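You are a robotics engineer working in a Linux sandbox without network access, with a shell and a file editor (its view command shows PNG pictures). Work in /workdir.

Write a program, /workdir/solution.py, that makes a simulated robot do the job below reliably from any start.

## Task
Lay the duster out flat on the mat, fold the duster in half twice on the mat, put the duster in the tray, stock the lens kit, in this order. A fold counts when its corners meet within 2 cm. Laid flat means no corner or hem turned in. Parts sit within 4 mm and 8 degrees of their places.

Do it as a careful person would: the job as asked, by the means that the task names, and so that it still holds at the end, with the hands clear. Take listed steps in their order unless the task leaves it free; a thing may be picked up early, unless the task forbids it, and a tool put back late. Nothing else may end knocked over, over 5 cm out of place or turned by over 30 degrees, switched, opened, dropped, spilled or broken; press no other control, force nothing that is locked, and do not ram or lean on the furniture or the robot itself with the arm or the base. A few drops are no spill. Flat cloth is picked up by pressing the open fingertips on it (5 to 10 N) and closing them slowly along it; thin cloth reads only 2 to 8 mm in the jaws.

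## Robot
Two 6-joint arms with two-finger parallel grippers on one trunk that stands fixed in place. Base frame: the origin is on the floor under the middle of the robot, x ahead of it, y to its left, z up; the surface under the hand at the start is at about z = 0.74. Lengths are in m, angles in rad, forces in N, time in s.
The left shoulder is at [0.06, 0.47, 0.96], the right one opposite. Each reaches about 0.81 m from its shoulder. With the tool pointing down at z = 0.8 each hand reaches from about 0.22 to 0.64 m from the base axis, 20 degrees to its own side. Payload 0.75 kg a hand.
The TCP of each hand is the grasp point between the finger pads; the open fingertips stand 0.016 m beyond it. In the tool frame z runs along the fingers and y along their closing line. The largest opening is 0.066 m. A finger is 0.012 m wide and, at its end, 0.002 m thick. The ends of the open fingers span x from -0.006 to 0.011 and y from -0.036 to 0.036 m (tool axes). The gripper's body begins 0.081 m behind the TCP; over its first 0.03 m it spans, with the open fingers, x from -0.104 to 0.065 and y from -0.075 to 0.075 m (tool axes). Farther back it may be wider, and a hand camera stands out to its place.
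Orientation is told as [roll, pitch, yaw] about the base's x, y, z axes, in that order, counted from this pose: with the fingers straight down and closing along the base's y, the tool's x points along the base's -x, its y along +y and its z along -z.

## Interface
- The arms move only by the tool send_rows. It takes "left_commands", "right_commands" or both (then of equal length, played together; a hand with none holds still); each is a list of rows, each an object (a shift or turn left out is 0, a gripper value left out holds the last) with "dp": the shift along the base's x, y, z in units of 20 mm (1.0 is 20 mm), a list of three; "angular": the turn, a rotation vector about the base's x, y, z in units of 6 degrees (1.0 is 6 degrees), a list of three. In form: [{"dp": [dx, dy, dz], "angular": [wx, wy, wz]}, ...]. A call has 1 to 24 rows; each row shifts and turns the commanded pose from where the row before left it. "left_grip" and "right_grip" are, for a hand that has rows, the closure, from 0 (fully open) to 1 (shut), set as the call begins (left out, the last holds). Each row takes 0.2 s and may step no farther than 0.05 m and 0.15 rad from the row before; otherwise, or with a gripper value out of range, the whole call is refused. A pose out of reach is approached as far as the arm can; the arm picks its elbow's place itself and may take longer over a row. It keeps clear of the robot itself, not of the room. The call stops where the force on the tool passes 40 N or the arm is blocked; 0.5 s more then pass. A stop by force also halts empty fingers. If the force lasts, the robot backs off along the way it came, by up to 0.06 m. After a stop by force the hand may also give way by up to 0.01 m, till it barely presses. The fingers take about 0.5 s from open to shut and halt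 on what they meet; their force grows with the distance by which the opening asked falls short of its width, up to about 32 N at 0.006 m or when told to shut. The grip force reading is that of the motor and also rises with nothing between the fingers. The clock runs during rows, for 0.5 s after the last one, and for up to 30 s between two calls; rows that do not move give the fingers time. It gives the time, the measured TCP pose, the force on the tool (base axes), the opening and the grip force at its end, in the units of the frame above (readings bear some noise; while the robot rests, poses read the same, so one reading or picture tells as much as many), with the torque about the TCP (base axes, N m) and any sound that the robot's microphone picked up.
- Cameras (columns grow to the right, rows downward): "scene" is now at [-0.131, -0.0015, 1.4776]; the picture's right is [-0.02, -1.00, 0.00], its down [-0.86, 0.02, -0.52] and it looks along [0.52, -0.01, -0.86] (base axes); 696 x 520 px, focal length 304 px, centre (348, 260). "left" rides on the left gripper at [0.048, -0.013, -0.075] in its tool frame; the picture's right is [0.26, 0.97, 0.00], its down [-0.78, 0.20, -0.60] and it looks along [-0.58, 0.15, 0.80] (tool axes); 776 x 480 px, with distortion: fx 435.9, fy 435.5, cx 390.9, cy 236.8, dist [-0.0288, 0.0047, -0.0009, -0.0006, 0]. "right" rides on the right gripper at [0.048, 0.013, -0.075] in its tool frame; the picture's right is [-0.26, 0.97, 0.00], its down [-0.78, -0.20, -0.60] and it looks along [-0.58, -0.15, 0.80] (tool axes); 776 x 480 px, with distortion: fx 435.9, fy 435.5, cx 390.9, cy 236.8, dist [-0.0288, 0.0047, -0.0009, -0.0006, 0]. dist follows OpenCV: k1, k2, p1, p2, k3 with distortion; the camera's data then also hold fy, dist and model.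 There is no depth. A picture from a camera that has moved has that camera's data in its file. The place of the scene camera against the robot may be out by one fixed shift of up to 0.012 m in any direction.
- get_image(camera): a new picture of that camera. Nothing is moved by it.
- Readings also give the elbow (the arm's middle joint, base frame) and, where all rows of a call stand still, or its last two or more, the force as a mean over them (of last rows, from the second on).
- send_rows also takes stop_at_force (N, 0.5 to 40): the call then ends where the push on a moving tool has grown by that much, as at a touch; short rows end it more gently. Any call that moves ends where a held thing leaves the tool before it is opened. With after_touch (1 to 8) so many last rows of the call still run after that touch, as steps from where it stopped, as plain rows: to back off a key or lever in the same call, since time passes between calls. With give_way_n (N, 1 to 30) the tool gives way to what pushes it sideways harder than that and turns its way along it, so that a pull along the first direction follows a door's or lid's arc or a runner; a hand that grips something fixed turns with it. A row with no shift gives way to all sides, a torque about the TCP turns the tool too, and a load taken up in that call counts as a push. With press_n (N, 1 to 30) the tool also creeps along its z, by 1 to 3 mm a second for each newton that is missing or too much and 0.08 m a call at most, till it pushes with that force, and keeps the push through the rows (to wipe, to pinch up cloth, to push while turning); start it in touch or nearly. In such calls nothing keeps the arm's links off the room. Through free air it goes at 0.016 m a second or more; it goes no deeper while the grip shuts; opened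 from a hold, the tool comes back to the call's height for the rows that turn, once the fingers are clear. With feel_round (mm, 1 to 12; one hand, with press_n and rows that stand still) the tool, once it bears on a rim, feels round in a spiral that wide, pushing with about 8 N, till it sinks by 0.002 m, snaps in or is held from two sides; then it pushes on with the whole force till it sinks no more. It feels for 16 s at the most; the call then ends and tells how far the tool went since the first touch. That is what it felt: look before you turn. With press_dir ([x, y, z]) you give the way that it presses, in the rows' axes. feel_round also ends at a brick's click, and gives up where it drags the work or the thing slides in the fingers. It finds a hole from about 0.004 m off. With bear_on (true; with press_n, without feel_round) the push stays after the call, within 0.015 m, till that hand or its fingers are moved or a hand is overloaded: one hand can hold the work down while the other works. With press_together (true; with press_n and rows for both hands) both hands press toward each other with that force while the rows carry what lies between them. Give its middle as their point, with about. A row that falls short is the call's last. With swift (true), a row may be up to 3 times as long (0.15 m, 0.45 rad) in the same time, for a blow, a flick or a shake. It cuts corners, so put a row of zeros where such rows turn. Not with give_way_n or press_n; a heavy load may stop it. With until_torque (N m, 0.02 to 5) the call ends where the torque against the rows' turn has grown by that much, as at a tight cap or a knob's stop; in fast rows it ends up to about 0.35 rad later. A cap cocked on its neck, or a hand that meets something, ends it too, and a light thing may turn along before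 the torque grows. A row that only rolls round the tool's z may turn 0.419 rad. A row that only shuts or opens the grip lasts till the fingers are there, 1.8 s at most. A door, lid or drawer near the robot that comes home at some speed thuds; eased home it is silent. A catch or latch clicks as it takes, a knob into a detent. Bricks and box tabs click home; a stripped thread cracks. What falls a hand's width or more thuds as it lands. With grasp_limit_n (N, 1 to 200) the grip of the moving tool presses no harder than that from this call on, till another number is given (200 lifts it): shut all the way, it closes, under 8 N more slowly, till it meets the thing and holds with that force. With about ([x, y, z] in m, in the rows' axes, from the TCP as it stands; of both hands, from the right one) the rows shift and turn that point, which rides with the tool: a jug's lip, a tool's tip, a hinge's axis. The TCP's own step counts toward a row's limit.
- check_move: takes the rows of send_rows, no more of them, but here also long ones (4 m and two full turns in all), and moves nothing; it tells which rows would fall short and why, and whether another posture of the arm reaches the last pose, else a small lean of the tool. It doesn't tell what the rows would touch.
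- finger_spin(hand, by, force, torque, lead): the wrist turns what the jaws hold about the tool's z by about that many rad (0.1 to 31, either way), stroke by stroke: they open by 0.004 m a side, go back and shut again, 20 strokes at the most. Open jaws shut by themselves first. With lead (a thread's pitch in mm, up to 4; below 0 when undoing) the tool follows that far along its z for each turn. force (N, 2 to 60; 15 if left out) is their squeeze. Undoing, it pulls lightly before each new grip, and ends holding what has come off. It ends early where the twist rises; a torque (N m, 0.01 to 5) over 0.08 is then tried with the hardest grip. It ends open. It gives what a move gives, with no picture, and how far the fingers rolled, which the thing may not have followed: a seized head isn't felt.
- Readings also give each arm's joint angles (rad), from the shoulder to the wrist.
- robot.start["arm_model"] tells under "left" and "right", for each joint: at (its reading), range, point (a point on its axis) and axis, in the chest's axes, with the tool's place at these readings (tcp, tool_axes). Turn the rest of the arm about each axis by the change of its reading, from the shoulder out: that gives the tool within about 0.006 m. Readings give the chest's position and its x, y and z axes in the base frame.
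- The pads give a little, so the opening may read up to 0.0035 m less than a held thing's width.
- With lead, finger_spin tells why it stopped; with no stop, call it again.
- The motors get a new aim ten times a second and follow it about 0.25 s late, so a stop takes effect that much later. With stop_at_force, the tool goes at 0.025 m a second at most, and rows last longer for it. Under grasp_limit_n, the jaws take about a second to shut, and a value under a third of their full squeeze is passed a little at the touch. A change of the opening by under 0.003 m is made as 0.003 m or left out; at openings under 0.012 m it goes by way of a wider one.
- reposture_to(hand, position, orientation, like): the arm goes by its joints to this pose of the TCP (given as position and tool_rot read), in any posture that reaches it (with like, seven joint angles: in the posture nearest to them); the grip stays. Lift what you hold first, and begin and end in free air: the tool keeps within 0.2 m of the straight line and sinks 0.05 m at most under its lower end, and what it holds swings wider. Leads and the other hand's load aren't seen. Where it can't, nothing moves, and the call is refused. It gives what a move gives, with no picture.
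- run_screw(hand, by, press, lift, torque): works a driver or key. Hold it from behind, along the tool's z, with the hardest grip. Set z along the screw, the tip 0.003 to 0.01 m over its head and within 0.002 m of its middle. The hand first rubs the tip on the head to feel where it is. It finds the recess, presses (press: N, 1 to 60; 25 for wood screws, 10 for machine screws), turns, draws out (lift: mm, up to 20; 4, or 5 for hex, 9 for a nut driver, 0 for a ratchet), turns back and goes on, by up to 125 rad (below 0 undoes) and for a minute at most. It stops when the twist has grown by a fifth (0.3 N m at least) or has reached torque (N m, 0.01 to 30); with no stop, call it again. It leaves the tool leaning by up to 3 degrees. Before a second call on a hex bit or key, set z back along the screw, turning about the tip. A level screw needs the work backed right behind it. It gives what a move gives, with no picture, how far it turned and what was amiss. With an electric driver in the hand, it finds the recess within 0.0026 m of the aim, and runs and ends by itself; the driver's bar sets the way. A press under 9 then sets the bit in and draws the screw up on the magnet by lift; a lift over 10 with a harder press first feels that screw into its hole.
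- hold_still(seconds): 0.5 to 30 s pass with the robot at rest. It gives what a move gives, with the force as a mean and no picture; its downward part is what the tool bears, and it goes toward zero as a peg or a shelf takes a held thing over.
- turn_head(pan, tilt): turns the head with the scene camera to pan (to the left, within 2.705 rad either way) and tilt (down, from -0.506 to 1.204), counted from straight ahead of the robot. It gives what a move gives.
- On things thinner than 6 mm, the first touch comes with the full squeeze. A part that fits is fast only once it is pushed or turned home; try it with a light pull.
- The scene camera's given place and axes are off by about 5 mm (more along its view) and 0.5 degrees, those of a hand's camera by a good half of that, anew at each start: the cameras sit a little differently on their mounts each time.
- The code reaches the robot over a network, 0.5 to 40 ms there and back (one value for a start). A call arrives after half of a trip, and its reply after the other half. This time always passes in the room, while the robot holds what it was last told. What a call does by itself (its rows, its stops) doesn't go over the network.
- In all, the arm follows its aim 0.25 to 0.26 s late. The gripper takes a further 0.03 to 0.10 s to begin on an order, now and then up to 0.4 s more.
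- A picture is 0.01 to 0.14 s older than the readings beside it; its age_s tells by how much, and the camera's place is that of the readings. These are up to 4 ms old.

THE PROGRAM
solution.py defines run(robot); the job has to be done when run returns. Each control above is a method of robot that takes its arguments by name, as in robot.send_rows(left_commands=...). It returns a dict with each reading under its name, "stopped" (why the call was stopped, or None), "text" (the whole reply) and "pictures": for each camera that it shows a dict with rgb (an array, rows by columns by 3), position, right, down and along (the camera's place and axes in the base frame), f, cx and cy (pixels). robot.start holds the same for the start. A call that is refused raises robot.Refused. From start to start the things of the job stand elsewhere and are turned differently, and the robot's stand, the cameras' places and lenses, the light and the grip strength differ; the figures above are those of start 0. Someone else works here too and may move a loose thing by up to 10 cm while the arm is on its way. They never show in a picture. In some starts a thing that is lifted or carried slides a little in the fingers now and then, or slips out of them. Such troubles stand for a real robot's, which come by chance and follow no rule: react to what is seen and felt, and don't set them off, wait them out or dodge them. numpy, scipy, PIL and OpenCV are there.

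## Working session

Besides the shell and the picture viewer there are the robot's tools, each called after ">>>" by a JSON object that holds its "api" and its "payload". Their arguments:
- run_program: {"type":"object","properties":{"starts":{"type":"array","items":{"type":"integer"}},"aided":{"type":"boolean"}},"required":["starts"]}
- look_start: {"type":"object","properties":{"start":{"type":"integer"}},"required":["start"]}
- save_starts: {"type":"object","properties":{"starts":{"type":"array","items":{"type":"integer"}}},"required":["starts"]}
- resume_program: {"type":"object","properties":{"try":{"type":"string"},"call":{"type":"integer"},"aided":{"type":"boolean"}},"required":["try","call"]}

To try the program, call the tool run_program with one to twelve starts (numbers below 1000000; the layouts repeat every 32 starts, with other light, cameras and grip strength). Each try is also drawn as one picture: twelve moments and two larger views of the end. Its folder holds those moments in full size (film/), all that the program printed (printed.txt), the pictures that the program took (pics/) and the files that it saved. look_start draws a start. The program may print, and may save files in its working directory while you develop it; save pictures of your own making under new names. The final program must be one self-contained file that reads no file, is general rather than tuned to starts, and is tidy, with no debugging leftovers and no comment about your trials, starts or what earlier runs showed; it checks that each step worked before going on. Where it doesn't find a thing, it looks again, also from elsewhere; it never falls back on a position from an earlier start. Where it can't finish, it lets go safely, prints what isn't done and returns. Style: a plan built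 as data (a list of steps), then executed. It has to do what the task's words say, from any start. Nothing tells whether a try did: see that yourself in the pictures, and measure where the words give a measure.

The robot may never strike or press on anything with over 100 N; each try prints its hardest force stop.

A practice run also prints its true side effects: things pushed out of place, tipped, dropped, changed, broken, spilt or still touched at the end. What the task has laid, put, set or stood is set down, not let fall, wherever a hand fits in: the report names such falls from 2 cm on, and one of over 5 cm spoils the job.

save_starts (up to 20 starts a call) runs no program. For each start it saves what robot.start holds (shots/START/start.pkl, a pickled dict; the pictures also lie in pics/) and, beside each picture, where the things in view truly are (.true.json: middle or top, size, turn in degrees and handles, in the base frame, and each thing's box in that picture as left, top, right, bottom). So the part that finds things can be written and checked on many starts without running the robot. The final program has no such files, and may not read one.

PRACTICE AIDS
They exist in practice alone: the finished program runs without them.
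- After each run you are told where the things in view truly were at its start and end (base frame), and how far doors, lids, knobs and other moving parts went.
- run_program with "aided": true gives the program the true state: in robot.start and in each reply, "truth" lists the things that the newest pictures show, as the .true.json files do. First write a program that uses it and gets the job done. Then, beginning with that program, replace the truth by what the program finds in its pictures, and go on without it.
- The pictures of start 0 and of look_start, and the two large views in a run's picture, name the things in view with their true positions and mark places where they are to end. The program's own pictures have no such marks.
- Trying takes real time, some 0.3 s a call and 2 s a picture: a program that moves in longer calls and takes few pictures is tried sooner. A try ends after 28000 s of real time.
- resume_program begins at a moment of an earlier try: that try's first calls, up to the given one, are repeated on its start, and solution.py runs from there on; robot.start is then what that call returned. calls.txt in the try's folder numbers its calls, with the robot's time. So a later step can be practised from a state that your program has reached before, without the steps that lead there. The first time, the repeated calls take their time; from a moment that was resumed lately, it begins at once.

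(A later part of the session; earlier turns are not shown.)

View /workdir/pics/a.png

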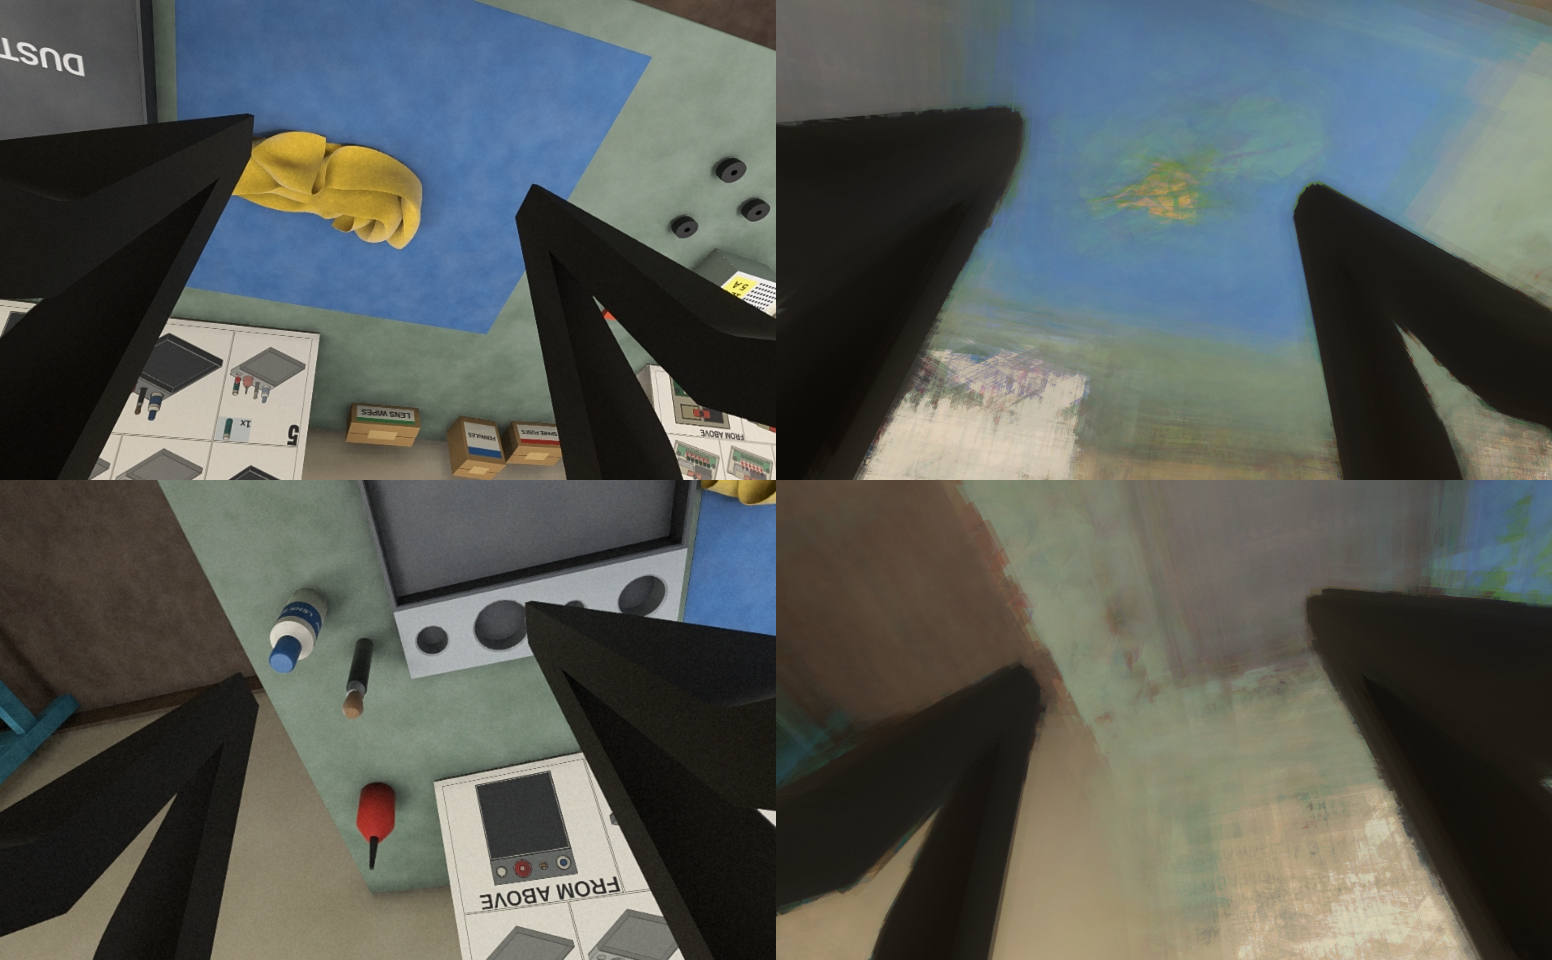

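```bash
cd /workdir; ls src dev; wc -l src/*; cat build.sh; cat src/00* src/05_dev.py src/10_geometry.py src/20_pictures.py
```

```text
dev:
c.py
cal.py
e1.py
e2.py
e3.py
e4.py
e5.py
e6.py
e7.py
e8.py
grid.py
grips.py
job1.py
l.sh
lib0.py
lib1.py
lib2.py
lib3.py
m.py
mont.py
slide.py
t1.py
vis1.py
x1.py
x2.py
x3.py
x4.py
x5.py
x6.py
x7.py
xl.py

src:
05_dev.py
10_geometry.py
20_pictures.py
30_arms.py
40_pinch.py
50_spread.py
60_fold.py
   48 src/05_dev.py
  130 src/10_geometry.py
  150 src/20_pictures.py
  187 src/30_arms.py
  236 src/40_pinch.py
  299 src/50_spread.py
   91 src/60_fold.py
 1141 total
#!/bin/bash
# usage: build.sh [extra files] : development build
cd /workdir; cat src/05_dev.py src/[1-9]*.py "$@" > solution.py; echo; echo 'run = dev(run)' >> solution.py; python3 -m py_compile solution.py && echo built
import time, pickle, traceback
import numpy as np, cv2
_T0=time.time(); _log=open('log.txt','w'); _N=[0]; TRUTH={}; _calls=[0]; MAXCALLS=[150]
def _f(x):
    if isinstance(x,np.ndarray): return np.round(x,3).tolist()
    if isinstance(x,(float,np.floating)): return round(float(x),4)
    if isinstance(x,(list,tuple)): return [_f(y) for y in x]
    if isinstance(x,dict): return {k:_f(y) for k,y in x.items()}
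    return x
def log(*a): print(*[_f(x) for x in a],file=_log,flush=True)
def show(rig,hands):
    L=rig.state
    log('  >',_calls[0],L['time'],*[f"{h[0]} {_f(rig.pose(h)[:3])} {rig.pose(h)[3:].round().astype(int).tolist()} F{L[h+'_contact_force']} w{L[h+'_width']}/{L[h+'_grip_force']}" for h in hands],(L['stopped'] or '')[:100],'SHORT '+L['text'][L['text'].find('short by')-90:][:160].replace('\n',' ') if 'short by' in L['text'] else '')
def save(name,rgb,marks=(),text='',scale=1):
    im=cv2.resize(np.ascontiguousarray(rgb),None,fx=scale,fy=scale,interpolation=cv2.INTER_CUBIC)
    for i,m in enumerate(marks):
        if np.abs(m).max()<1e4: cv2.drawMarker(im,tuple(int(round((v+0.5)*scale)) for v in m),[(255,0,255),(0,255,0),(255,0,0),(0,255,255)][i%4],0,9,1)
    if im.shape[:2]==(480,776): im=np.ascontiguousarray(im[::-1,::-1])
    cv2.putText(im,text,(2,im.shape[0]-6),0,0.5,(255,255,255))
    _N[0]+=1; cv2.imwrite(f'{name}_{_N[0]:03d}.png',im[...,::-1]); log('  pic',f'{name}_{_N[0]:03d}',text,'rt',round(time.time()-_T0))
def dump(name,obj): pickle.dump(obj,open(f'{name}_{_N[0]:03d}.pkl','wb'))
class Spy:
    def __init__(s,r): s._r=r; s.start=r.start; s.Refused=r.Refused; s._t(r.start)
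    def _t(s,o):
        for t in o.get('truth') or []: TRUTH[t['name']+('2' if t['name']=='tray' and 'top' in t else '')]=t
    def __getattr__(s,k):
        def f(**kw):
            _calls[0]+=1; assert _calls[0]<MAXCALLS[0],'too many calls'; o=getattr(s._r,k)(**kw); s._t(o); return o
        return f
def dev(fn):
    def run(robot):
        try: fn(Spy(robot))
        except Exception: log(traceback.format_exc()); print('EXC')
    return run
def own(): return np.array(TRUTH['duster']['own_corners']) if 'duster' in TRUTH else np.zeros((0,3))
def off_corner(p):
    c=own()
    if not len(c): return None
    d=np.linalg.norm(c[:,:len(p)]-p,axis=1); return (int(d.argmin()),round(d.min()*1000))
def hp(rig,h,text=''):
    v=rig.look(h); p,a=rig.tool(h); w=rig.width(h)/2; im=v.rgb.copy()
    for c in own(): cv2.drawMarker(im,tuple(int(x) for x in np.clip(v.project(c),-999,999)),(255,0,0),0,9,1)
    save('h',np.ascontiguousarray(im[::-1,::-1][130:480,160:620]),text=f"{h[0]} {text} w{rig.width(h)*1000:.1f} {off_corner(rig.tips(h))}")
def vp(view,chart,text,marks=()):
    im=chart.rgb.copy(); t=TRUTH.get('duster')
    for i,c in enumerate(own()): cv2.circle(im,tuple(int(round(x)) for x in chart.pixels(view.on_plane(view.project(c)))),2,(255,0,0),-1)
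    log('TOP',text,t and (t['own_corners'],t['lies_open'],t['top_z']))
    save('v',im,[chart.pixels(m) for m in marks],f"{text} {t and t['lies_open']}")
"""Spread the duster, fold it twice, lay it in the tray and stock the lens kit.

Lengths are in metres, angles in degrees, places in the base frame.  A hand's
pose is (x, y, z, yaw, lean_x, lean_y): the jaws close at right angles to the
heading yaw, and the fingers lean from straight down towards (lean_x, lean_y).
"""
from dataclasses import dataclass
from itertools import permutations

import cv2
import numpy as np
from numpy.linalg import norm
from scipy.ndimage import gaussian_filter1d, minimum_filter1d
from scipy.optimize import least_squares
from scipy.spatial.transform import Rotation

HANDS = ("left", "right")
SIDE_OF = {"left": 1, "right": -1}
SHOULDER = {"left": np.array([0.06, 0.47, 0.96]), "right": np.array([0.06, -0.47, 0.96])}
UPPER_ARM, FOREARM, WRIST_TO_TCP = 0.3059, 0.3, 0.2
FINGERTIP, FULL_OPENING = 0.016, 0.066
PARKED = {"left": (0.25, 0.45, 1.05, -10, 10, 0), "right": (0.25, -0.33, 1.05, 30, 9, 5)}
POSE_SCALE = np.array([1, 1, 1, 0.002, 0.002, 0.002])
UP = np.array([0.0, 0.0, 1.0])
FINGERS_DOWN = np.diag([-1.0, 1.0, -1.0])

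TABLE = 0.741
MAT_HALF = np.array([0.19, 0.20])
SIDE = 0.316


class Failed(Exception):
    """A step could not be done."""


# ---------------------------------------------------------------- geometry

def unit(v):
    return np.asarray(v, float) / norm(v)


def heading(v):
    return np.degrees(np.arctan2(v[1], v[0]))


def towards(angle):
    return np.array([np.cos(np.radians(angle)), np.sin(np.radians(angle))])


def wrap(angle):
    return (angle + 180) % 360 - 180


def at(p, z):
    return np.array([p[0], p[1], z], float)


def bearing(hand, p):
    return heading((p[0] - SHOULDER[hand][0], p[1] - SHOULDER[hand][1]))


def turn(rotvec):
    return Rotation.from_rotvec(rotvec).as_matrix()


def turn_between(a, b):
    return Rotation.from_matrix(b @ a.T).as_rotvec()


def leaning(lean_x, lean_y):
    return turn(np.radians([lean_y, -lean_x, 0]))


def tool_axes(yaw, lean_x, lean_y):
    return leaning(lean_x, lean_y) @ turn(UP * np.radians(yaw)) @ FINGERS_DOWN


def tips_at(p, z, yaw, tilt=0, lean=None):
    """The pose with the fingertips over p at height z, tilted towards the heading lean (or yaw)."""
    wrist = np.r_[yaw, tilt * towards(yaw if lean is None else lean)]
    axes = tool_axes(*wrist)
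    edge = [np.interp(-axes[2, 0], [-0.15, 0.15], [-0.004, 0.007]), 0, FINGERTIP]
    return np.r_[at(p, z) - axes @ edge, wrist]


def posture(hand, p, axes):
    """Joint angles (rad) for a pose, and the tool's twist per radian of each joint."""
    shoulder, along = SHOULDER[hand], axes[:, 2]
    wrist = p - WRIST_TO_TCP * along
    span = wrist - shoulder
    length = np.clip(norm(span), 0.05, UPPER_ARM + FOREARM - 1e-4)
    outward = unit(at(span, 0))
    sideways = np.cross(UP, outward)
    lean = np.arctan2(span @ outward, span[2]) - np.arccos(
        (UPPER_ARM ** 2 + length ** 2 - FOREARM ** 2) / (2 * UPPER_ARM * length))
    bend = np.arccos((length ** 2 - UPPER_ARM ** 2 - FOREARM ** 2) / (2 * UPPER_ARM * FOREARM))
    elbow = shoulder + UPPER_ARM * (outward * np.sin(lean) + UP * np.cos(lean))
    forearm = outward * np.sin(lean + bend) + UP * np.cos(lean + bend)
    hinge = unit(np.cross(forearm, along) + 1e-9)
    angles = np.array([
        np.arctan2(span[1], span[0]), lean, bend,
        np.arctan2(sideways @ along, np.cross(sideways, forearm) @ along),
        np.arccos(np.clip(forearm @ along, -1, 1)),
        np.arctan2(np.cross(hinge, axes[:, 1]) @ along, hinge @ axes[:, 1])])
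    about = np.array([UP, sideways, sideways, forearm, hinge, along])
    levers = p - np.array([shoulder, shoulder, elbow, wrist, wrist, wrist])
    return angles, np.c_[about, np.cross(about, levers)].T


def reachable(hand, pose, least_bend=0.4):
    """Whether a pose keeps clear of joint limits, full stretch and a straight wrist."""
    angles, _ = posture(hand, np.asarray(pose[:3], float), tool_axes(*pose[3:]))
    return bool(np.all(angles > [-1.7, -1.5, least_bend, -1.5, 0.22, -2.85])
                and np.all(angles < [1.7, 1.37, 2.45, 1.5, 2.05, 2.85]))


def leant(pose, lean):
    """The pose with that much more lean, turned about the fingertips."""
    wrist = pose[3:] + np.r_[0, lean]
    return np.r_[pose[:3] + FINGERTIP * (tool_axes(*pose[3:]) - tool_axes(*wrist))[:, 2], wrist]


def within_reach(hand, pose):
    """The pose with the least added lean at which it is reachable; high up, with room to spare."""
    outward = towards(bearing(hand, pose))
    for least_bend in (np.interp(pose[2], [0.83, 0.95], [0.4, 0.75]), 0.55, 0.4, 0.25):
        for extra in sorted(range(-40, 82, 2), key=abs):
            if reachable(hand, leant(pose, extra * outward), least_bend):
                return leant(pose, extra * outward)
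    return pose


# ---------------------------------------------------------------- pictures

@dataclass
class View:
    """A picture with its camera; the columns of axes are right, down and along."""
    rgb: np.ndarray
    position: np.ndarray
    axes: np.ndarray
    lens: np.ndarray
    distortion: np.ndarray

    @classmethod
    def of(cls, picture):
        lens = [[picture["f"], 0, picture["cx"] - 0.5],
                [0, picture.get("fy", picture["f"]), picture["cy"] - 0.5], [0, 0, 1]]
        return cls(np.ascontiguousarray(picture["rgb"]), np.array(picture["position"], float),
                   np.column_stack([picture["right"], picture["down"], picture["along"]]),
                   np.array(lens, float), np.array(picture.get("dist", np.zeros(5)), float))

    def moved(self, twist, pivot):
        rotation = turn(twist[:3])
        return View(self.rgb, pivot + twist[3:] + rotation @ (self.position - pivot),
                    rotation @ self.axes, self.lens, self.distortion)

    def project(self, points):
        local = (np.asarray(points, float) - self.position) @ self.axes
        depth = np.maximum(local[..., 2], 1e-4)
        x, y = local[..., 0] / depth, local[..., 1] / depth
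        k1, k2, p1, p2, k3 = self.distortion
        r2 = np.minimum(x * x + y * y, 3)
        gain = 1 + r2 * (k1 + r2 * (k2 + r2 * k3))
        x, y = (x * gain + 2 * p1 * x * y + p2 * (r2 + 2 * x * x),
                y * gain + 2 * p2 * x * y + p1 * (r2 + 2 * y * y))
        return np.stack([x, y], -1) * self.lens.diagonal()[:2] + self.lens[:2, 2]

    def rays(self, pixels):
        pixels = np.asarray(pixels, float)
        flat = cv2.undistortPoints(pixels.reshape(-1, 1, 2), self.lens, self.distortion)
        return flat.reshape(pixels.shape) @ self.axes[:, :2].T + self.axes[:, 2]

    def on_plane(self, pixels, z=TABLE):
        rays = self.rays(pixels)
        return self.position + rays * (z - self.position[2]) / rays[..., 2:]

    def from_above(self, centre, half, cell, z=TABLE):
        """The plane at height z round centre, as a map with +x up and +y to the left."""
        steps = half - (np.arange(round(2 * half / cell)) + 0.5) * cell
        grid = np.stack(np.broadcast_arrays(centre[0] + steps[:, None], centre[1] + steps, z), -1)
        pixels = np.clip(self.project(grid), -1e4, 1e4).astype(np.float32)
        return Map(cv2.remap(self.rgb, pixels[..., 0], pixels[..., 1], cv2.INTER_CUBIC),
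                   np.asarray(centre[:2]) + half - cell / 2, cell)


@dataclass
class Map:
    rgb: np.ndarray
    origin: np.ndarray
    cell: float

    def places(self, pixels):
        return self.origin - np.asarray(pixels)[..., ::-1] * self.cell

    def pixels(self, places):
        return ((self.origin - np.asarray(places)[..., :2]) / self.cell)[..., ::-1]


def channels(rgb):
    return cv2.split(cv2.GaussianBlur(rgb, (0, 0), 0.8).astype(np.float32) + 1)


def grown(mask, size):
    return cv2.dilate(mask.astype(np.uint8), np.ones((size, size))) > 0


def opened(mask, size):
    return cv2.morphologyEx(mask.astype(np.uint8), cv2.MORPH_OPEN, np.ones((size, size))) > 0


def largest(mask):
    count, labels, stats, _ = cv2.connectedComponentsWithStats(mask.astype(np.uint8))
    return labels == 1 + np.argmax(stats[1:, 4]) if count > 1 else mask


def pixels_of(mask):
    return np.argwhere(mask)[:, ::-1].astype(float)


def sample(mask, pixels):
    """The mask's values at these pixels; False outside the picture."""
    columns, rows = np.moveaxis(np.clip(np.round(pixels), -1, mask.shape[::-1]).astype(int) + 1, -1, 0)
    return np.pad(mask, 1)[rows, columns]


def duster_mask(rgb):
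    r, g, b = channels(rgb)
    return (r - b > 0.30 * r) & (r > g) & (g > 0.62 * r) & (g - b > 0.2 * r) & (r > 50)


@dataclass
class Tip:
    """A convex corner of the cloth's outline."""
    point: np.ndarray
    outward: np.ndarray
    angle: float


def outline_of(chart, mask, spacing=0.002):
    """The mask's outer border as evenly spaced places."""
    contours, _ = cv2.findContours(mask.astype(np.uint8), cv2.RETR_EXTERNAL, cv2.CHAIN_APPROX_NONE)
    border = chart.places(max(contours, key=len)[:, 0])
    border = gaussian_filter1d(border, 1.5, axis=0, mode="wrap")
    border = np.vstack([border, border[:1]])
    along = np.r_[0, np.cumsum(norm(np.diff(border, axis=0), axis=1))]
    even = np.arange(0, along[-1], spacing)
    return np.column_stack([np.interp(even, along, coordinate) for coordinate in border.T])


def tips_of(outline, arm=13, bluntest=140):
    """The corners of an outline, each measured between the points arm steps before and after it."""
    before, after = np.roll(outline, arm, 0) - outline, np.roll(outline, -arm, 0) - outline
    sense = np.sign(cv2.contourArea(outline.astype(np.float32), oriented=True))
    angles = sense * (heading(before.T) - heading(after.T)) % 360
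    sharpest = minimum_filter1d(angles, arm + 1, mode="wrap")
    return [Tip(outline[i], -unit(unit(before[i]) + unit(after[i])), angles[i])
            for i in np.flatnonzero((angles == sharpest) & (angles < bluntest))]


def mat_mask(rgb):
    r, g, b = channels(rgb)
    return largest(opened((b > 1.08 * g) & (b > 1.3 * r) & (b > 50), 3))


def mat_border(rgb):
    """Pixels where the mat meets the bare table."""
    r, g, b = channels(rgb)
    mat = mat_mask(rgb)
    bare = opened((g > 1.03 * b) & (g > 0.97 * r) & (g > 60), 5)
    border = mat & grown(~mat, 3) & grown(bare, 9) & ~grown(duster_mask(rgb), 17)
    pixels = pixels_of(border)
    return pixels[::max(1, len(pixels) // 150)]


def off_border(view, pixels, mat):
    """How far, in pixels, seen points are from the mat's outline."""
    points = view.on_plane(pixels)
    gap = np.max(np.abs(points[:, :2] - mat) - MAT_HALF, axis=1)
    sight = points - view.position
    return gap * view.lens[0, 0] * -sight[:, 2] / np.sum(sight ** 2, axis=1)cat: 'src/00*': No such file or directory
```

```bash
cd /workdir; cat src/30_arms.py src/40_pinch.py
```

```text
# ---------------------------------------------------------------- the robot

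class Rig:
    """Moves the arms and takes pictures, correcting both by what calibrate found."""

    def __init__(self, robot):
        self.robot, self.state = robot, robot.start
        self.errors = {camera: np.zeros(9) for camera in ("scene", *HANDS)}

    def reading(self, hand):
        axes = Rotation.from_euler("xyz", self.state[hand + "_tool_rot"]).as_matrix() @ FINGERS_DOWN
        return np.array(self.state[hand + "_position"]), axes

    def corrected(self, hand, p, axes, sign=1):
        twist = sign * posture(hand, p, axes)[1] @ self.errors[hand][:6]
        return p + twist[3:], turn(twist[:3]) @ axes

    def tool(self, hand):
        return self.corrected(hand, *self.reading(hand))

    def tips(self, hand):
        p, axes = self.tool(hand)
        return p + FINGERTIP * axes[:, 2]

    def pose(self, hand):
        p, axes = self.tool(hand)
        lean = np.degrees(np.arccos(np.clip(-axes[2, 2], -1, 1))) * towards(heading(axes[:, 2]))
        yaw, ahead = heading((leaning(*lean).T @ axes)[:, 1]) - 90, bearing(hand, p)
        return np.r_[p, ahead + wrap(yaw - ahead), lean]

    def width(self, hand):
        return self.state[hand + "_width"]

    def force(self, hand):
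        return np.array(self.state[hand + "_contact_force"])

    def shot(self, camera):
        """An uncorrected view, and a function that corrects it for given errors."""
        view = View.of(self.robot.get_image(camera=camera)["pictures"][camera])
        if camera == "scene":
            return view, lambda errors: view.moved(errors[:6], view.position)
        p, axes = self.reading(camera)
        twists = posture(camera, p, axes)[1]
        return view, lambda errors: view.moved(
            twists @ errors[:6] + np.r_[0, 0, 0, axes @ errors[6:]], p)

    def look(self, camera):
        return self.shot(camera)[1](self.errors[camera])

    def send(self, rows, grip=None, **options):
        """Play rows of (shift, turn) for each hand; grip gives openings. True if all were played."""
        for hand, opening in (grip or {}).items():
            options[hand + "_grip"] = 1 - opening / FULL_OPENING
        for first in range(0, max(map(len, rows.values())), 24):
            commands = {hand + "_commands": [{"dp": list(shift / 0.02), "angular": list(np.degrees(spin) / 6)}
                                             for shift, spin in steps[first:first + 24]]
                        for hand, steps in rows.items()}
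            self.state = self.robot.send_rows(**commands, **options)
            show(self, rows)  #D
            if self.state["stopped"] or "short by" in self.state["text"]:
                return False
        return True

    def shift(self, shifts, step=0.02, rows=1, **options):
        rows = max(rows, *(int(np.ceil(norm(shift) / step)) for shift in shifts.values()))
        return self.send({hand: [(np.asarray(shift, float) / rows, np.zeros(3))] * rows
                          for hand, shift in shifts.items()}, **options)

    def stay(self, hands, rows=1, **options):
        return self.shift({hand: np.zeros(3) for hand in hands}, rows=rows, **options)

    def rows_through(self, paths):
        rows = {}
        for hand, poses in paths.items():
            stations = [self.reading(hand)] + [self.corrected(hand, pose[:3], tool_axes(*pose[3:]), -1) for pose in poses]
            rows[hand] = [(b[0] - a[0], turn_between(a[1], b[1])) for a, b in zip(stations, stations[1:])]
        split = {hand: [] for hand in rows}
        for together in zip(*rows.values()):
            parts = 1 + int(max(max(norm(shift) / 0.049, norm(spin) / 0.145) for shift, spin in together))
            for hand, (shift, spin) in zip(rows, together):
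                split[hand] += [(shift / parts, spin / parts)] * parts
        return split

    def move(self, paths, step=0.04, **options):
        """Take each hand through its poses (one, or as many as the other's), leaning it where reach needs that."""
        paths = {hand: np.vstack([self.pose(hand), path]) for hand, path in paths.items()}
        for hand, path in paths.items():
            ahead = bearing(hand, path.T)
            path[:, 3] = ahead + wrap(path[:, 3] - ahead)
        dense = {hand: [] for hand in paths}
        for leg in range(1, max(map(len, paths.values()))):
            count = 1 + int(max(max(norm(change[:3]) / step, norm(change[3:]) / 6)
                                for change in (path[leg] - path[leg - 1] for path in paths.values())))
            for hand, path in paths.items():
                dense[hand] += [within_reach(hand, pose) for pose in np.linspace(*path[leg - 1:leg + 1], count + 1)[1:]]
        for _ in range(5):
            if self.send(self.rows_through(dense), **options):
                return True
            done = np.argmin(sum(norm((np.array(poses) - self.pose(hand)) * POSE_SCALE, axis=1)
                                 for hand, poses in dense.items()))
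            dense = {hand: poses[done + 2:] for hand, poses in dense.items()}
            if self.state["stopped"] or not any(dense.values()):
                break
        return False

    def settle(self, poses, within=0.0015, **options):
        """Repeat a short move till the soft joints have really got there, or what lies below holds the hand up."""
        poses = {hand: np.array(pose) for hand, pose in poses.items()}
        for attempt in range(4):
            for hand, pose in poses.items():
                if attempt and self.force(hand)[2] > 12:
                    pose[2] = max(pose[2], self.pose(hand)[2])
            misses = [self.pose(hand) - pose for hand, pose in poses.items()]
            if all(norm(miss[:3]) < within and norm(miss[3:]) < 500 * within for miss in misses):
                break
            self.move(poses, step=0.02, **options)

    def miss(self, hand, pose):
        """The turn and the shift that would take a hand to a pose."""
        p, axes = self.tool(hand)
        return np.r_[turn_between(axes, tool_axes(*pose[3:])), pose[:3] - p]

    def swoop(self, fixes, drop, deeper=0.0, **options):
        """Back off with every joint and come straight down again, moved by a fix, so that the joints stick as before."""
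        rows = {}
        for hand, fix in fixes.items():
            twists = posture(hand, *self.reading(hand))[1]
            way = np.where(np.linalg.solve(twists, np.r_[0, 0, 0, UP]) < -0.5, -1, 1)
            up = np.r_[0, 0, 0, UP] * drop
            aside = twists @ (way * np.radians([1.2, 0.8, 0.8, 3, 3, 3]))
            aside[5] = 0.006
            steps = [up, aside] + [(fix - aside) / 2] * 2 + [-up / 3] * round(3 + 3 * deeper / drop)
            rows[hand] = [(step[3:], step[:3]) for step in steps]
        return self.send(rows, **options)

    def rise(self, hands, z):
        self.shift({hand: UP * max(0.0, z - self.pose(hand)[2]) for hand in hands}, step=0.03)

    def park(self, hands=HANDS):
        self.move({hand: [np.r_[self.pose(hand)[:2], max(self.pose(hand)[2], 0.93), self.pose(hand)[3:]],
                          PARKED[hand]] for hand in hands})

    def calibrate(self, shots, mat):
        """Fit the errors of joints and cameras, and the mat's place, to views of the mat's border."""
        joints = np.r_[np.radians([0.5, 0.5, 0.5, 2, 2, 3]), [0.002] * 3]
        spread = np.r_[np.radians([0.5] * 3), [0.01] * 6, joints, joints]
        cameras = ("scene", *HANDS)
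        seen = [(cameras.index(camera), correct, mat_border(view.rgb)) for camera, view, correct in shots]

        def misfit(x):
            errors = (x[2:] * spread).reshape(3, 9)
            return np.concatenate([off_border(correct(errors[i]), pixels, mat + x[:2] / 100) * 0.2
                                   for i, correct, pixels in seen if len(pixels) > 20] + [x[2:] * 0.5])

        x = least_squares(misfit, np.zeros(29), loss="soft_l1", f_scale=0.5).x
        self.errors = dict(zip(cameras, (x[2:] * spread).reshape(3, 9)))
        log("calibrated", mat + x[:2] / 100, [(c, np.degrees(e[:6]).round(2).tolist(), (e[6:] * 1000).round(1).tolist()) if c != "scene" else (np.degrees(e[:3]).round(2).tolist(), (e[3:6] * 1000).round(1).tolist()) for c, e in self.errors.items()], "rms px", np.sqrt(np.mean(misfit(x)[:-27] ** 2)) * 5, [len(s[2]) for s in seen])  #D
        return mat + x[:2] / 100


SURVEY = [
    {"left": (-0.08, 0.17, 0.97, -55, 0, 0), "right": (-0.17, -0.24, 0.97, 50, 6, 8)},
    {"left": (0.02, 0.20, 0.88, -115, 0, 0), "right": (-0.13, -0.20, 0.88, 5, 20, 2)},
    {"left": (0.0, 0.07, 0.88, 15, 10, 3), "right": (-0.15, -0.22, 0.88, 95, 0, 15)},
]


def survey(rig):
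    """Find the mat, and calibrate the arms and cameras on it. Returns its centre."""
    rig.move({hand: PARKED[hand] for hand in HANDS}, grip=dict.fromkeys(HANDS, FULL_OPENING))
    for pan, tilt in [(0.22, 0.9), (0.0, 1.0), (0.45, 0.9)]:
        rig.state = rig.robot.turn_head(pan=pan, tilt=tilt)
        shots = [("scene", *rig.shot("scene"))]
        table = shots[0][1].from_above([0.5, 0.2], 0.45, 0.002)
        places = table.places(pixels_of(mat_mask(table.rgb)))
        if len(places) and np.all(np.abs(np.ptp(places, axis=0) - 2 * MAT_HALF) < 0.06):
            break
    else:
        raise Failed("the mat was not found")
    mat = (places.min(0) + places.max(0)) / 2
    for poses in SURVEY:
        rig.move({hand: np.add(pose, [*mat, 0, 0, 0, 0]) for hand, pose in poses.items()})
        rig.stay(HANDS)
        shots += [(hand, *rig.shot(hand)) for hand in HANDS]
    return rig.calibrate(shots, mat)


# ---------------------------------------------------------------- taking hold of cloth

PRESS = {"press_n": 7, "press_dir": [0, 0, -1]}


def wrist_for(hand, point, pleat, leeway):
    """(cost, yaw, tilt) of the best way to pinch up a pleat of that heading at a point, or None."""
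    ahead = bearing(hand, point)
    margin = 0.015 * towards(ahead)
    options = []
    for off in range(-leeway, leeway + 1, 10):
        for yaw in (ahead + wrap(pleat + off - ahead), ahead + wrap(pleat + off + 180 - ahead)):
            if abs(yaw - ahead) > 115:
                continue
            for tilt in range(0, 43, 3):
                if all(reachable(hand, tips_at(point + margin * side, z, yaw, tilt))
                       for side, z in [(1, TABLE), (-1, TABLE), (0, TABLE + 0.06)]):
                    options.append((abs(off) + 0.3 * tilt + 0.1 * abs(yaw - ahead), yaw, tilt))
                    break
    return min(options, default=None)


def roll_of(rig, hand):
    return np.degrees(np.arcsin(rig.tool(hand)[1][2, 1]))


def rock(rig, rolls, rows):
    """Press the fingertips down while rolling them. Returns each hand's roll and height."""
    still = np.zeros(3)
    rig.send({hand: [(still, at(towards(rig.pose(hand)[3]), 0) * np.radians(roll - roll_of(rig, hand)) / 2)] * 2
              + [(still, still)] * rows for hand, roll in rolls.items()}, **PRESS)
    return {hand: (roll_of(rig, hand), rig.tips(hand)[2]) for hand in rolls}


def press_level(rig, hands):
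    """Press both fingertips of each hand on the table: it sits lowest where they are level."""
    one = rock(rig, dict.fromkeys(hands, -4), 7)
    other = rock(rig, dict.fromkeys(hands, 4), 2)
    level = {hand: np.clip((one[hand][0] + other[hand][0]) / 2 + np.degrees(
        (one[hand][1] - other[hand][1]) / (rig.width(hand) + 0.002)), -3, 3) for hand in hands}
    got = rock(rig, level, 1)
    if any(abs(got[hand][0] - level[hand]) > 0.5 for hand in hands):
        got = rock(rig, level, 1)
    log("level", level, got)  #D


@dataclass
class Hold:
    """Where to pinch: at a tip of the cloth, in a pleat of that heading.

    With an offset the outer fingertip stands that far from the tip; without, the jaws close across the tip.
    """
    tip: Tip
    pleat: float
    offset: np.ndarray = None

    @classmethod
    def across(cls, tip):
        return cls(tip, heading(tip.outward))

    def wrist(self, hand):
        if self.offset is None:
            return wrist_for(hand, self.tip.point - 0.02 * self.tip.outward, self.pleat, 50)
        return wrist_for(hand, self.tip.point + self.offset - 0.01 * self.tip.outward, self.pleat, 20)


def viewpoint(point, z, yaw, tilt, aside=0.0):
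    """A pose from which the hand's camera sees a point between the open fingers."""
    pose = tips_at(point, z, yaw, tilt)
    pose[:3] = at(point, z) - tool_axes(*pose[3:]) @ [-0.028, aside, 0.095]
    return pose


def height_of(views, point):
    """The height of the cloth's border, which the first view shows over a point of the table."""
    masks = [duster_mask(view.rgb) for view in views]
    pixel = views[0].project(at(point, TABLE))
    steps = np.linspace(-0.012, 0.012, 25)
    square = np.array([(x, y, 0) for x in steps for y in steps])

    def mismatch(z):
        points = views[0].on_plane(pixel, z) + square
        one, other = (sample(mask, view.project(points)) for mask, view in zip(masks, views))
        return np.mean(one != other) + 0.3 * (z - TABLE)

    return min(TABLE + np.arange(0, 0.05, 0.002), key=mismatch)


def pinch_spot(views, hold, yaw, opening):
    """Where to close the jaws, from two close views of the tip; None if it is not there."""
    def cloth_at(z, around, radius):
        chart = views[0].from_above(around, 0.08, 0.0005, z)
        mask = opened(duster_mask(chart.rgb), 5)
        places = chart.places(pixels_of(mask))
        return chart, mask, places[norm(places - around, axis=1) < radius]

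    _, _, cloth = cloth_at(TABLE, hold.tip.point, 0.035)
    if len(cloth) < 50:
        save("p", views[0].rgb, text="none")  #D
        return None
    seen = cloth[np.argmax(cloth @ hold.tip.outward)]
    z = height_of(views, seen)
    end = views[0].on_plane(views[0].project(at(seen, TABLE)), z)[:2]
    chart, mask, cloth = cloth_at(z, end, 0.025)
    across, steps = towards(yaw + 90), np.arange(-0.05, 0.0501, 0.001)
    if hold.offset is not None:
        spot = end + hold.offset - across * np.sign(across @ hold.tip.outward) * opening / 2
    else:
        inward = unit(cloth.mean(0) - end)
        for depth in np.arange(0.014, 0.029, 0.002):
            covered = steps[sample(mask, chart.pixels(end + depth * inward + steps[:, None] * across))]
            if len(covered) > 1000 * opening + 3:
                break
        if len(covered) == 0:
            return None
        slack = max(0, (np.ptp(covered) - opening) / 2 - 0.003)
        middle = (covered[0] + covered[-1]) / 2
        spot = end + depth * inward + across * (middle - np.clip(middle, -slack, slack))
    save("p", chart.rgb, chart.pixels(np.array([hold.tip.point, end, spot + across * opening / 2, spot - across * opening / 2])), f"z{(z - TABLE) * 1000:.0f} {off_corner(at(end, z))}")  #D
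    return spot


def holding(rig, hand):
    return 0.0005 < rig.width(hand) < 0.025 and rig.state[hand + "_grip_force"] > 1.5


def touch_down(rig, spots, wrists, opening):
    """Press the level fingertips on the spots, after rehearsing the way in the air."""
    hover = 0.016
    poses = {hand: tips_at(spot, TABLE + hover, *wrists[hand]) for hand, spot in spots.items()}
    rig.move({hand: [pose + np.r_[height * UP, 0, 0, 0] for height in (0.03, 0.004)] for hand, pose in poses.items()},
             step=0.03, grip=dict.fromkeys(spots, opening))
    for _ in range(2):
        rig.swoop({hand: rig.miss(hand, pose) for hand, pose in poses.items()}, 0.015)
    rig.swoop({hand: rig.miss(hand, pose) * 0.7 for hand, pose in poses.items()}, 0.015, deeper=hover)
    rig.stay(spots, rows=4, **PRESS)
    log("TOUCH", *[(h, (m[3:] * 1000 - [0, 0, hover * 1000]).round(1).tolist(), np.degrees(m[:3]).round(1).tolist(), rig.force(h)) for h in poses for m in [rig.miss(h, poses[h])]])  #D


def shut_on(rig, hands):
    for hand in hands: hp(rig, hand)  #D
    for _ in range(3):
        if rig.stay(hands, grip=dict.fromkeys(hands, 0), grasp_limit_n=30, **PRESS) and all(
                rig.width(hand) < 0.006 for hand in hands):
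            break
    for hand in hands: hp(rig, hand)  #D


def close_on(rig, spots, wrists, opening, lift=0.055):
    """Press the fingertips on the spots, close them along the cloth and lift. Returns the hands that missed."""
    poses = {hand: tips_at(spot, TABLE + 0.009, *wrists[hand]) for hand, spot in spots.items()}
    rig.move({hand: [pose + np.r_[height * UP, 0, 0, 0] for height in (0.04, 0.012)] for hand, pose in poses.items()},
             step=0.02, grip=dict.fromkeys(spots, opening))
    rig.settle(poses, 0.002)
    press_level(rig, spots)
    for hand in spots: hp(rig, hand)  #D
    for _ in range(3):
        if rig.stay(spots, grip=dict.fromkeys(spots, 0), grasp_limit_n=30, **PRESS) and all(
                rig.width(hand) < 0.006 for hand in spots):
            break
    rig.shift({hand: lift * UP for hand in spots})
    for hand in spots: hp(rig, hand); log("PINCH", hand, opening, wrists[hand], rig.width(hand), off_corner(rig.tips(hand)))  #D
    return [hand for hand in spots if not holding(rig, hand)]


def pinch(rig, holds, opening=0.048):
    """Pinch up the cloth at each given hand's hold. True if every hand has it."""
    wrists = {hand: hold.wrist(hand)[1:] for hand, hold in holds.items()}
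    waiting = list(holds)
    rig.rise(waiting, 0.86)
    for attempt in range(3):
        views = {hand: [] for hand in waiting}
        for aside in (0.03, 0.0):
            poses = {hand: viewpoint(holds[hand].tip.point, TABLE, *wrists[hand], aside * SIDE_OF[hand])
                     for hand in waiting}
            if aside and not attempt:
                poses = {hand: [np.r_[pose[:2], 0.88, pose[3:]], pose] for hand, pose in poses.items()}
            rig.move(poses, grip=dict.fromkeys(waiting, FULL_OPENING))
            for hand in waiting:
                views[hand].insert(0, rig.look(hand))
        spots = {hand: pinch_spot(views[hand], holds[hand], wrists[hand][0], opening) for hand in waiting}
        if any(spot is None for spot in spots.values()):
            return False
        waiting = close_on(rig, spots, wrists, opening)
        if not waiting:
            return True
        opening = min(FULL_OPENING, opening + 0.008)
    return False


def let_go(rig, hands, opening=0.03):
    rig.stay(hands, grip=dict.fromkeys(hands, opening))
    rig.rise(hands, 0.86)


def span(rig):
    return norm(rig.tips("left") - rig.tips("right"))


def stretch(rig, most):
    """Part the hands till the cloth is taut. Returns the width between them."""
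    apart = unit(rig.tips("left") - rig.tips("right"))
    for _ in range(10):
        before = span(rig)
        way = apart * min(0.06, (most + 0.02 - before) / 2)
        rig.shift({"left": way, "right": -way}, step=0.004, stop_at_force=6)
        log("stretch", before, span(rig))  #D
        if span(rig) < before + 0.004 or span(rig) > most or not all(holding(rig, hand) for hand in HANDS):
            break
    return span(rig)


def stroke_wrist(hand, start, shift):
    farthest = max(start, start + shift, key=lambda p: norm(p - SHOULDER[hand][:2]))
    return wrist_for(hand, farthest, bearing(hand, farthest), 0)


def drag(rig, strokes):
    """Press the fingertips of each hand on the cloth at a start and pull it along the table by a shift."""
    wrists = {hand: stroke_wrist(hand, *stroke)[1:] for hand, stroke in strokes.items()}
    rig.rise(strokes, 0.82)
    rig.move({hand: [tips_at(start, z, *wrists[hand]) for z in (0.82, TABLE + 0.025)]
              for hand, (start, _) in strokes.items()}, grip=dict.fromkeys(strokes, 0))
    rig.settle({hand: tips_at(start, TABLE + 0.008, *wrists[hand]) for hand, (start, _) in strokes.items()}, 0.004)
    rig.stay(strokes, rows=7, **PRESS)
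    begun = {hand: rig.tips(hand)[:2] for hand in strokes}
    pieces = 1 + int(max(norm(shift) for _, shift in strokes.values()) / 0.025)
    for piece in range(1, pieces + 3):
        ways = {hand: begun[hand] + shift * min(1, piece / pieces) - rig.tips(hand)[:2]
                for hand, (_, shift) in strokes.items()}
        if piece > pieces and max(map(norm, ways.values())) < 0.004:
            break
        rig.shift({hand: at(way, 0) for hand, way in ways.items()}, step=0.008, **PRESS)
    rig.move({hand: rig.pose(hand) + np.r_[0.06 * UP, 0, 0, 0] for hand in strokes}, step=0.02)
```

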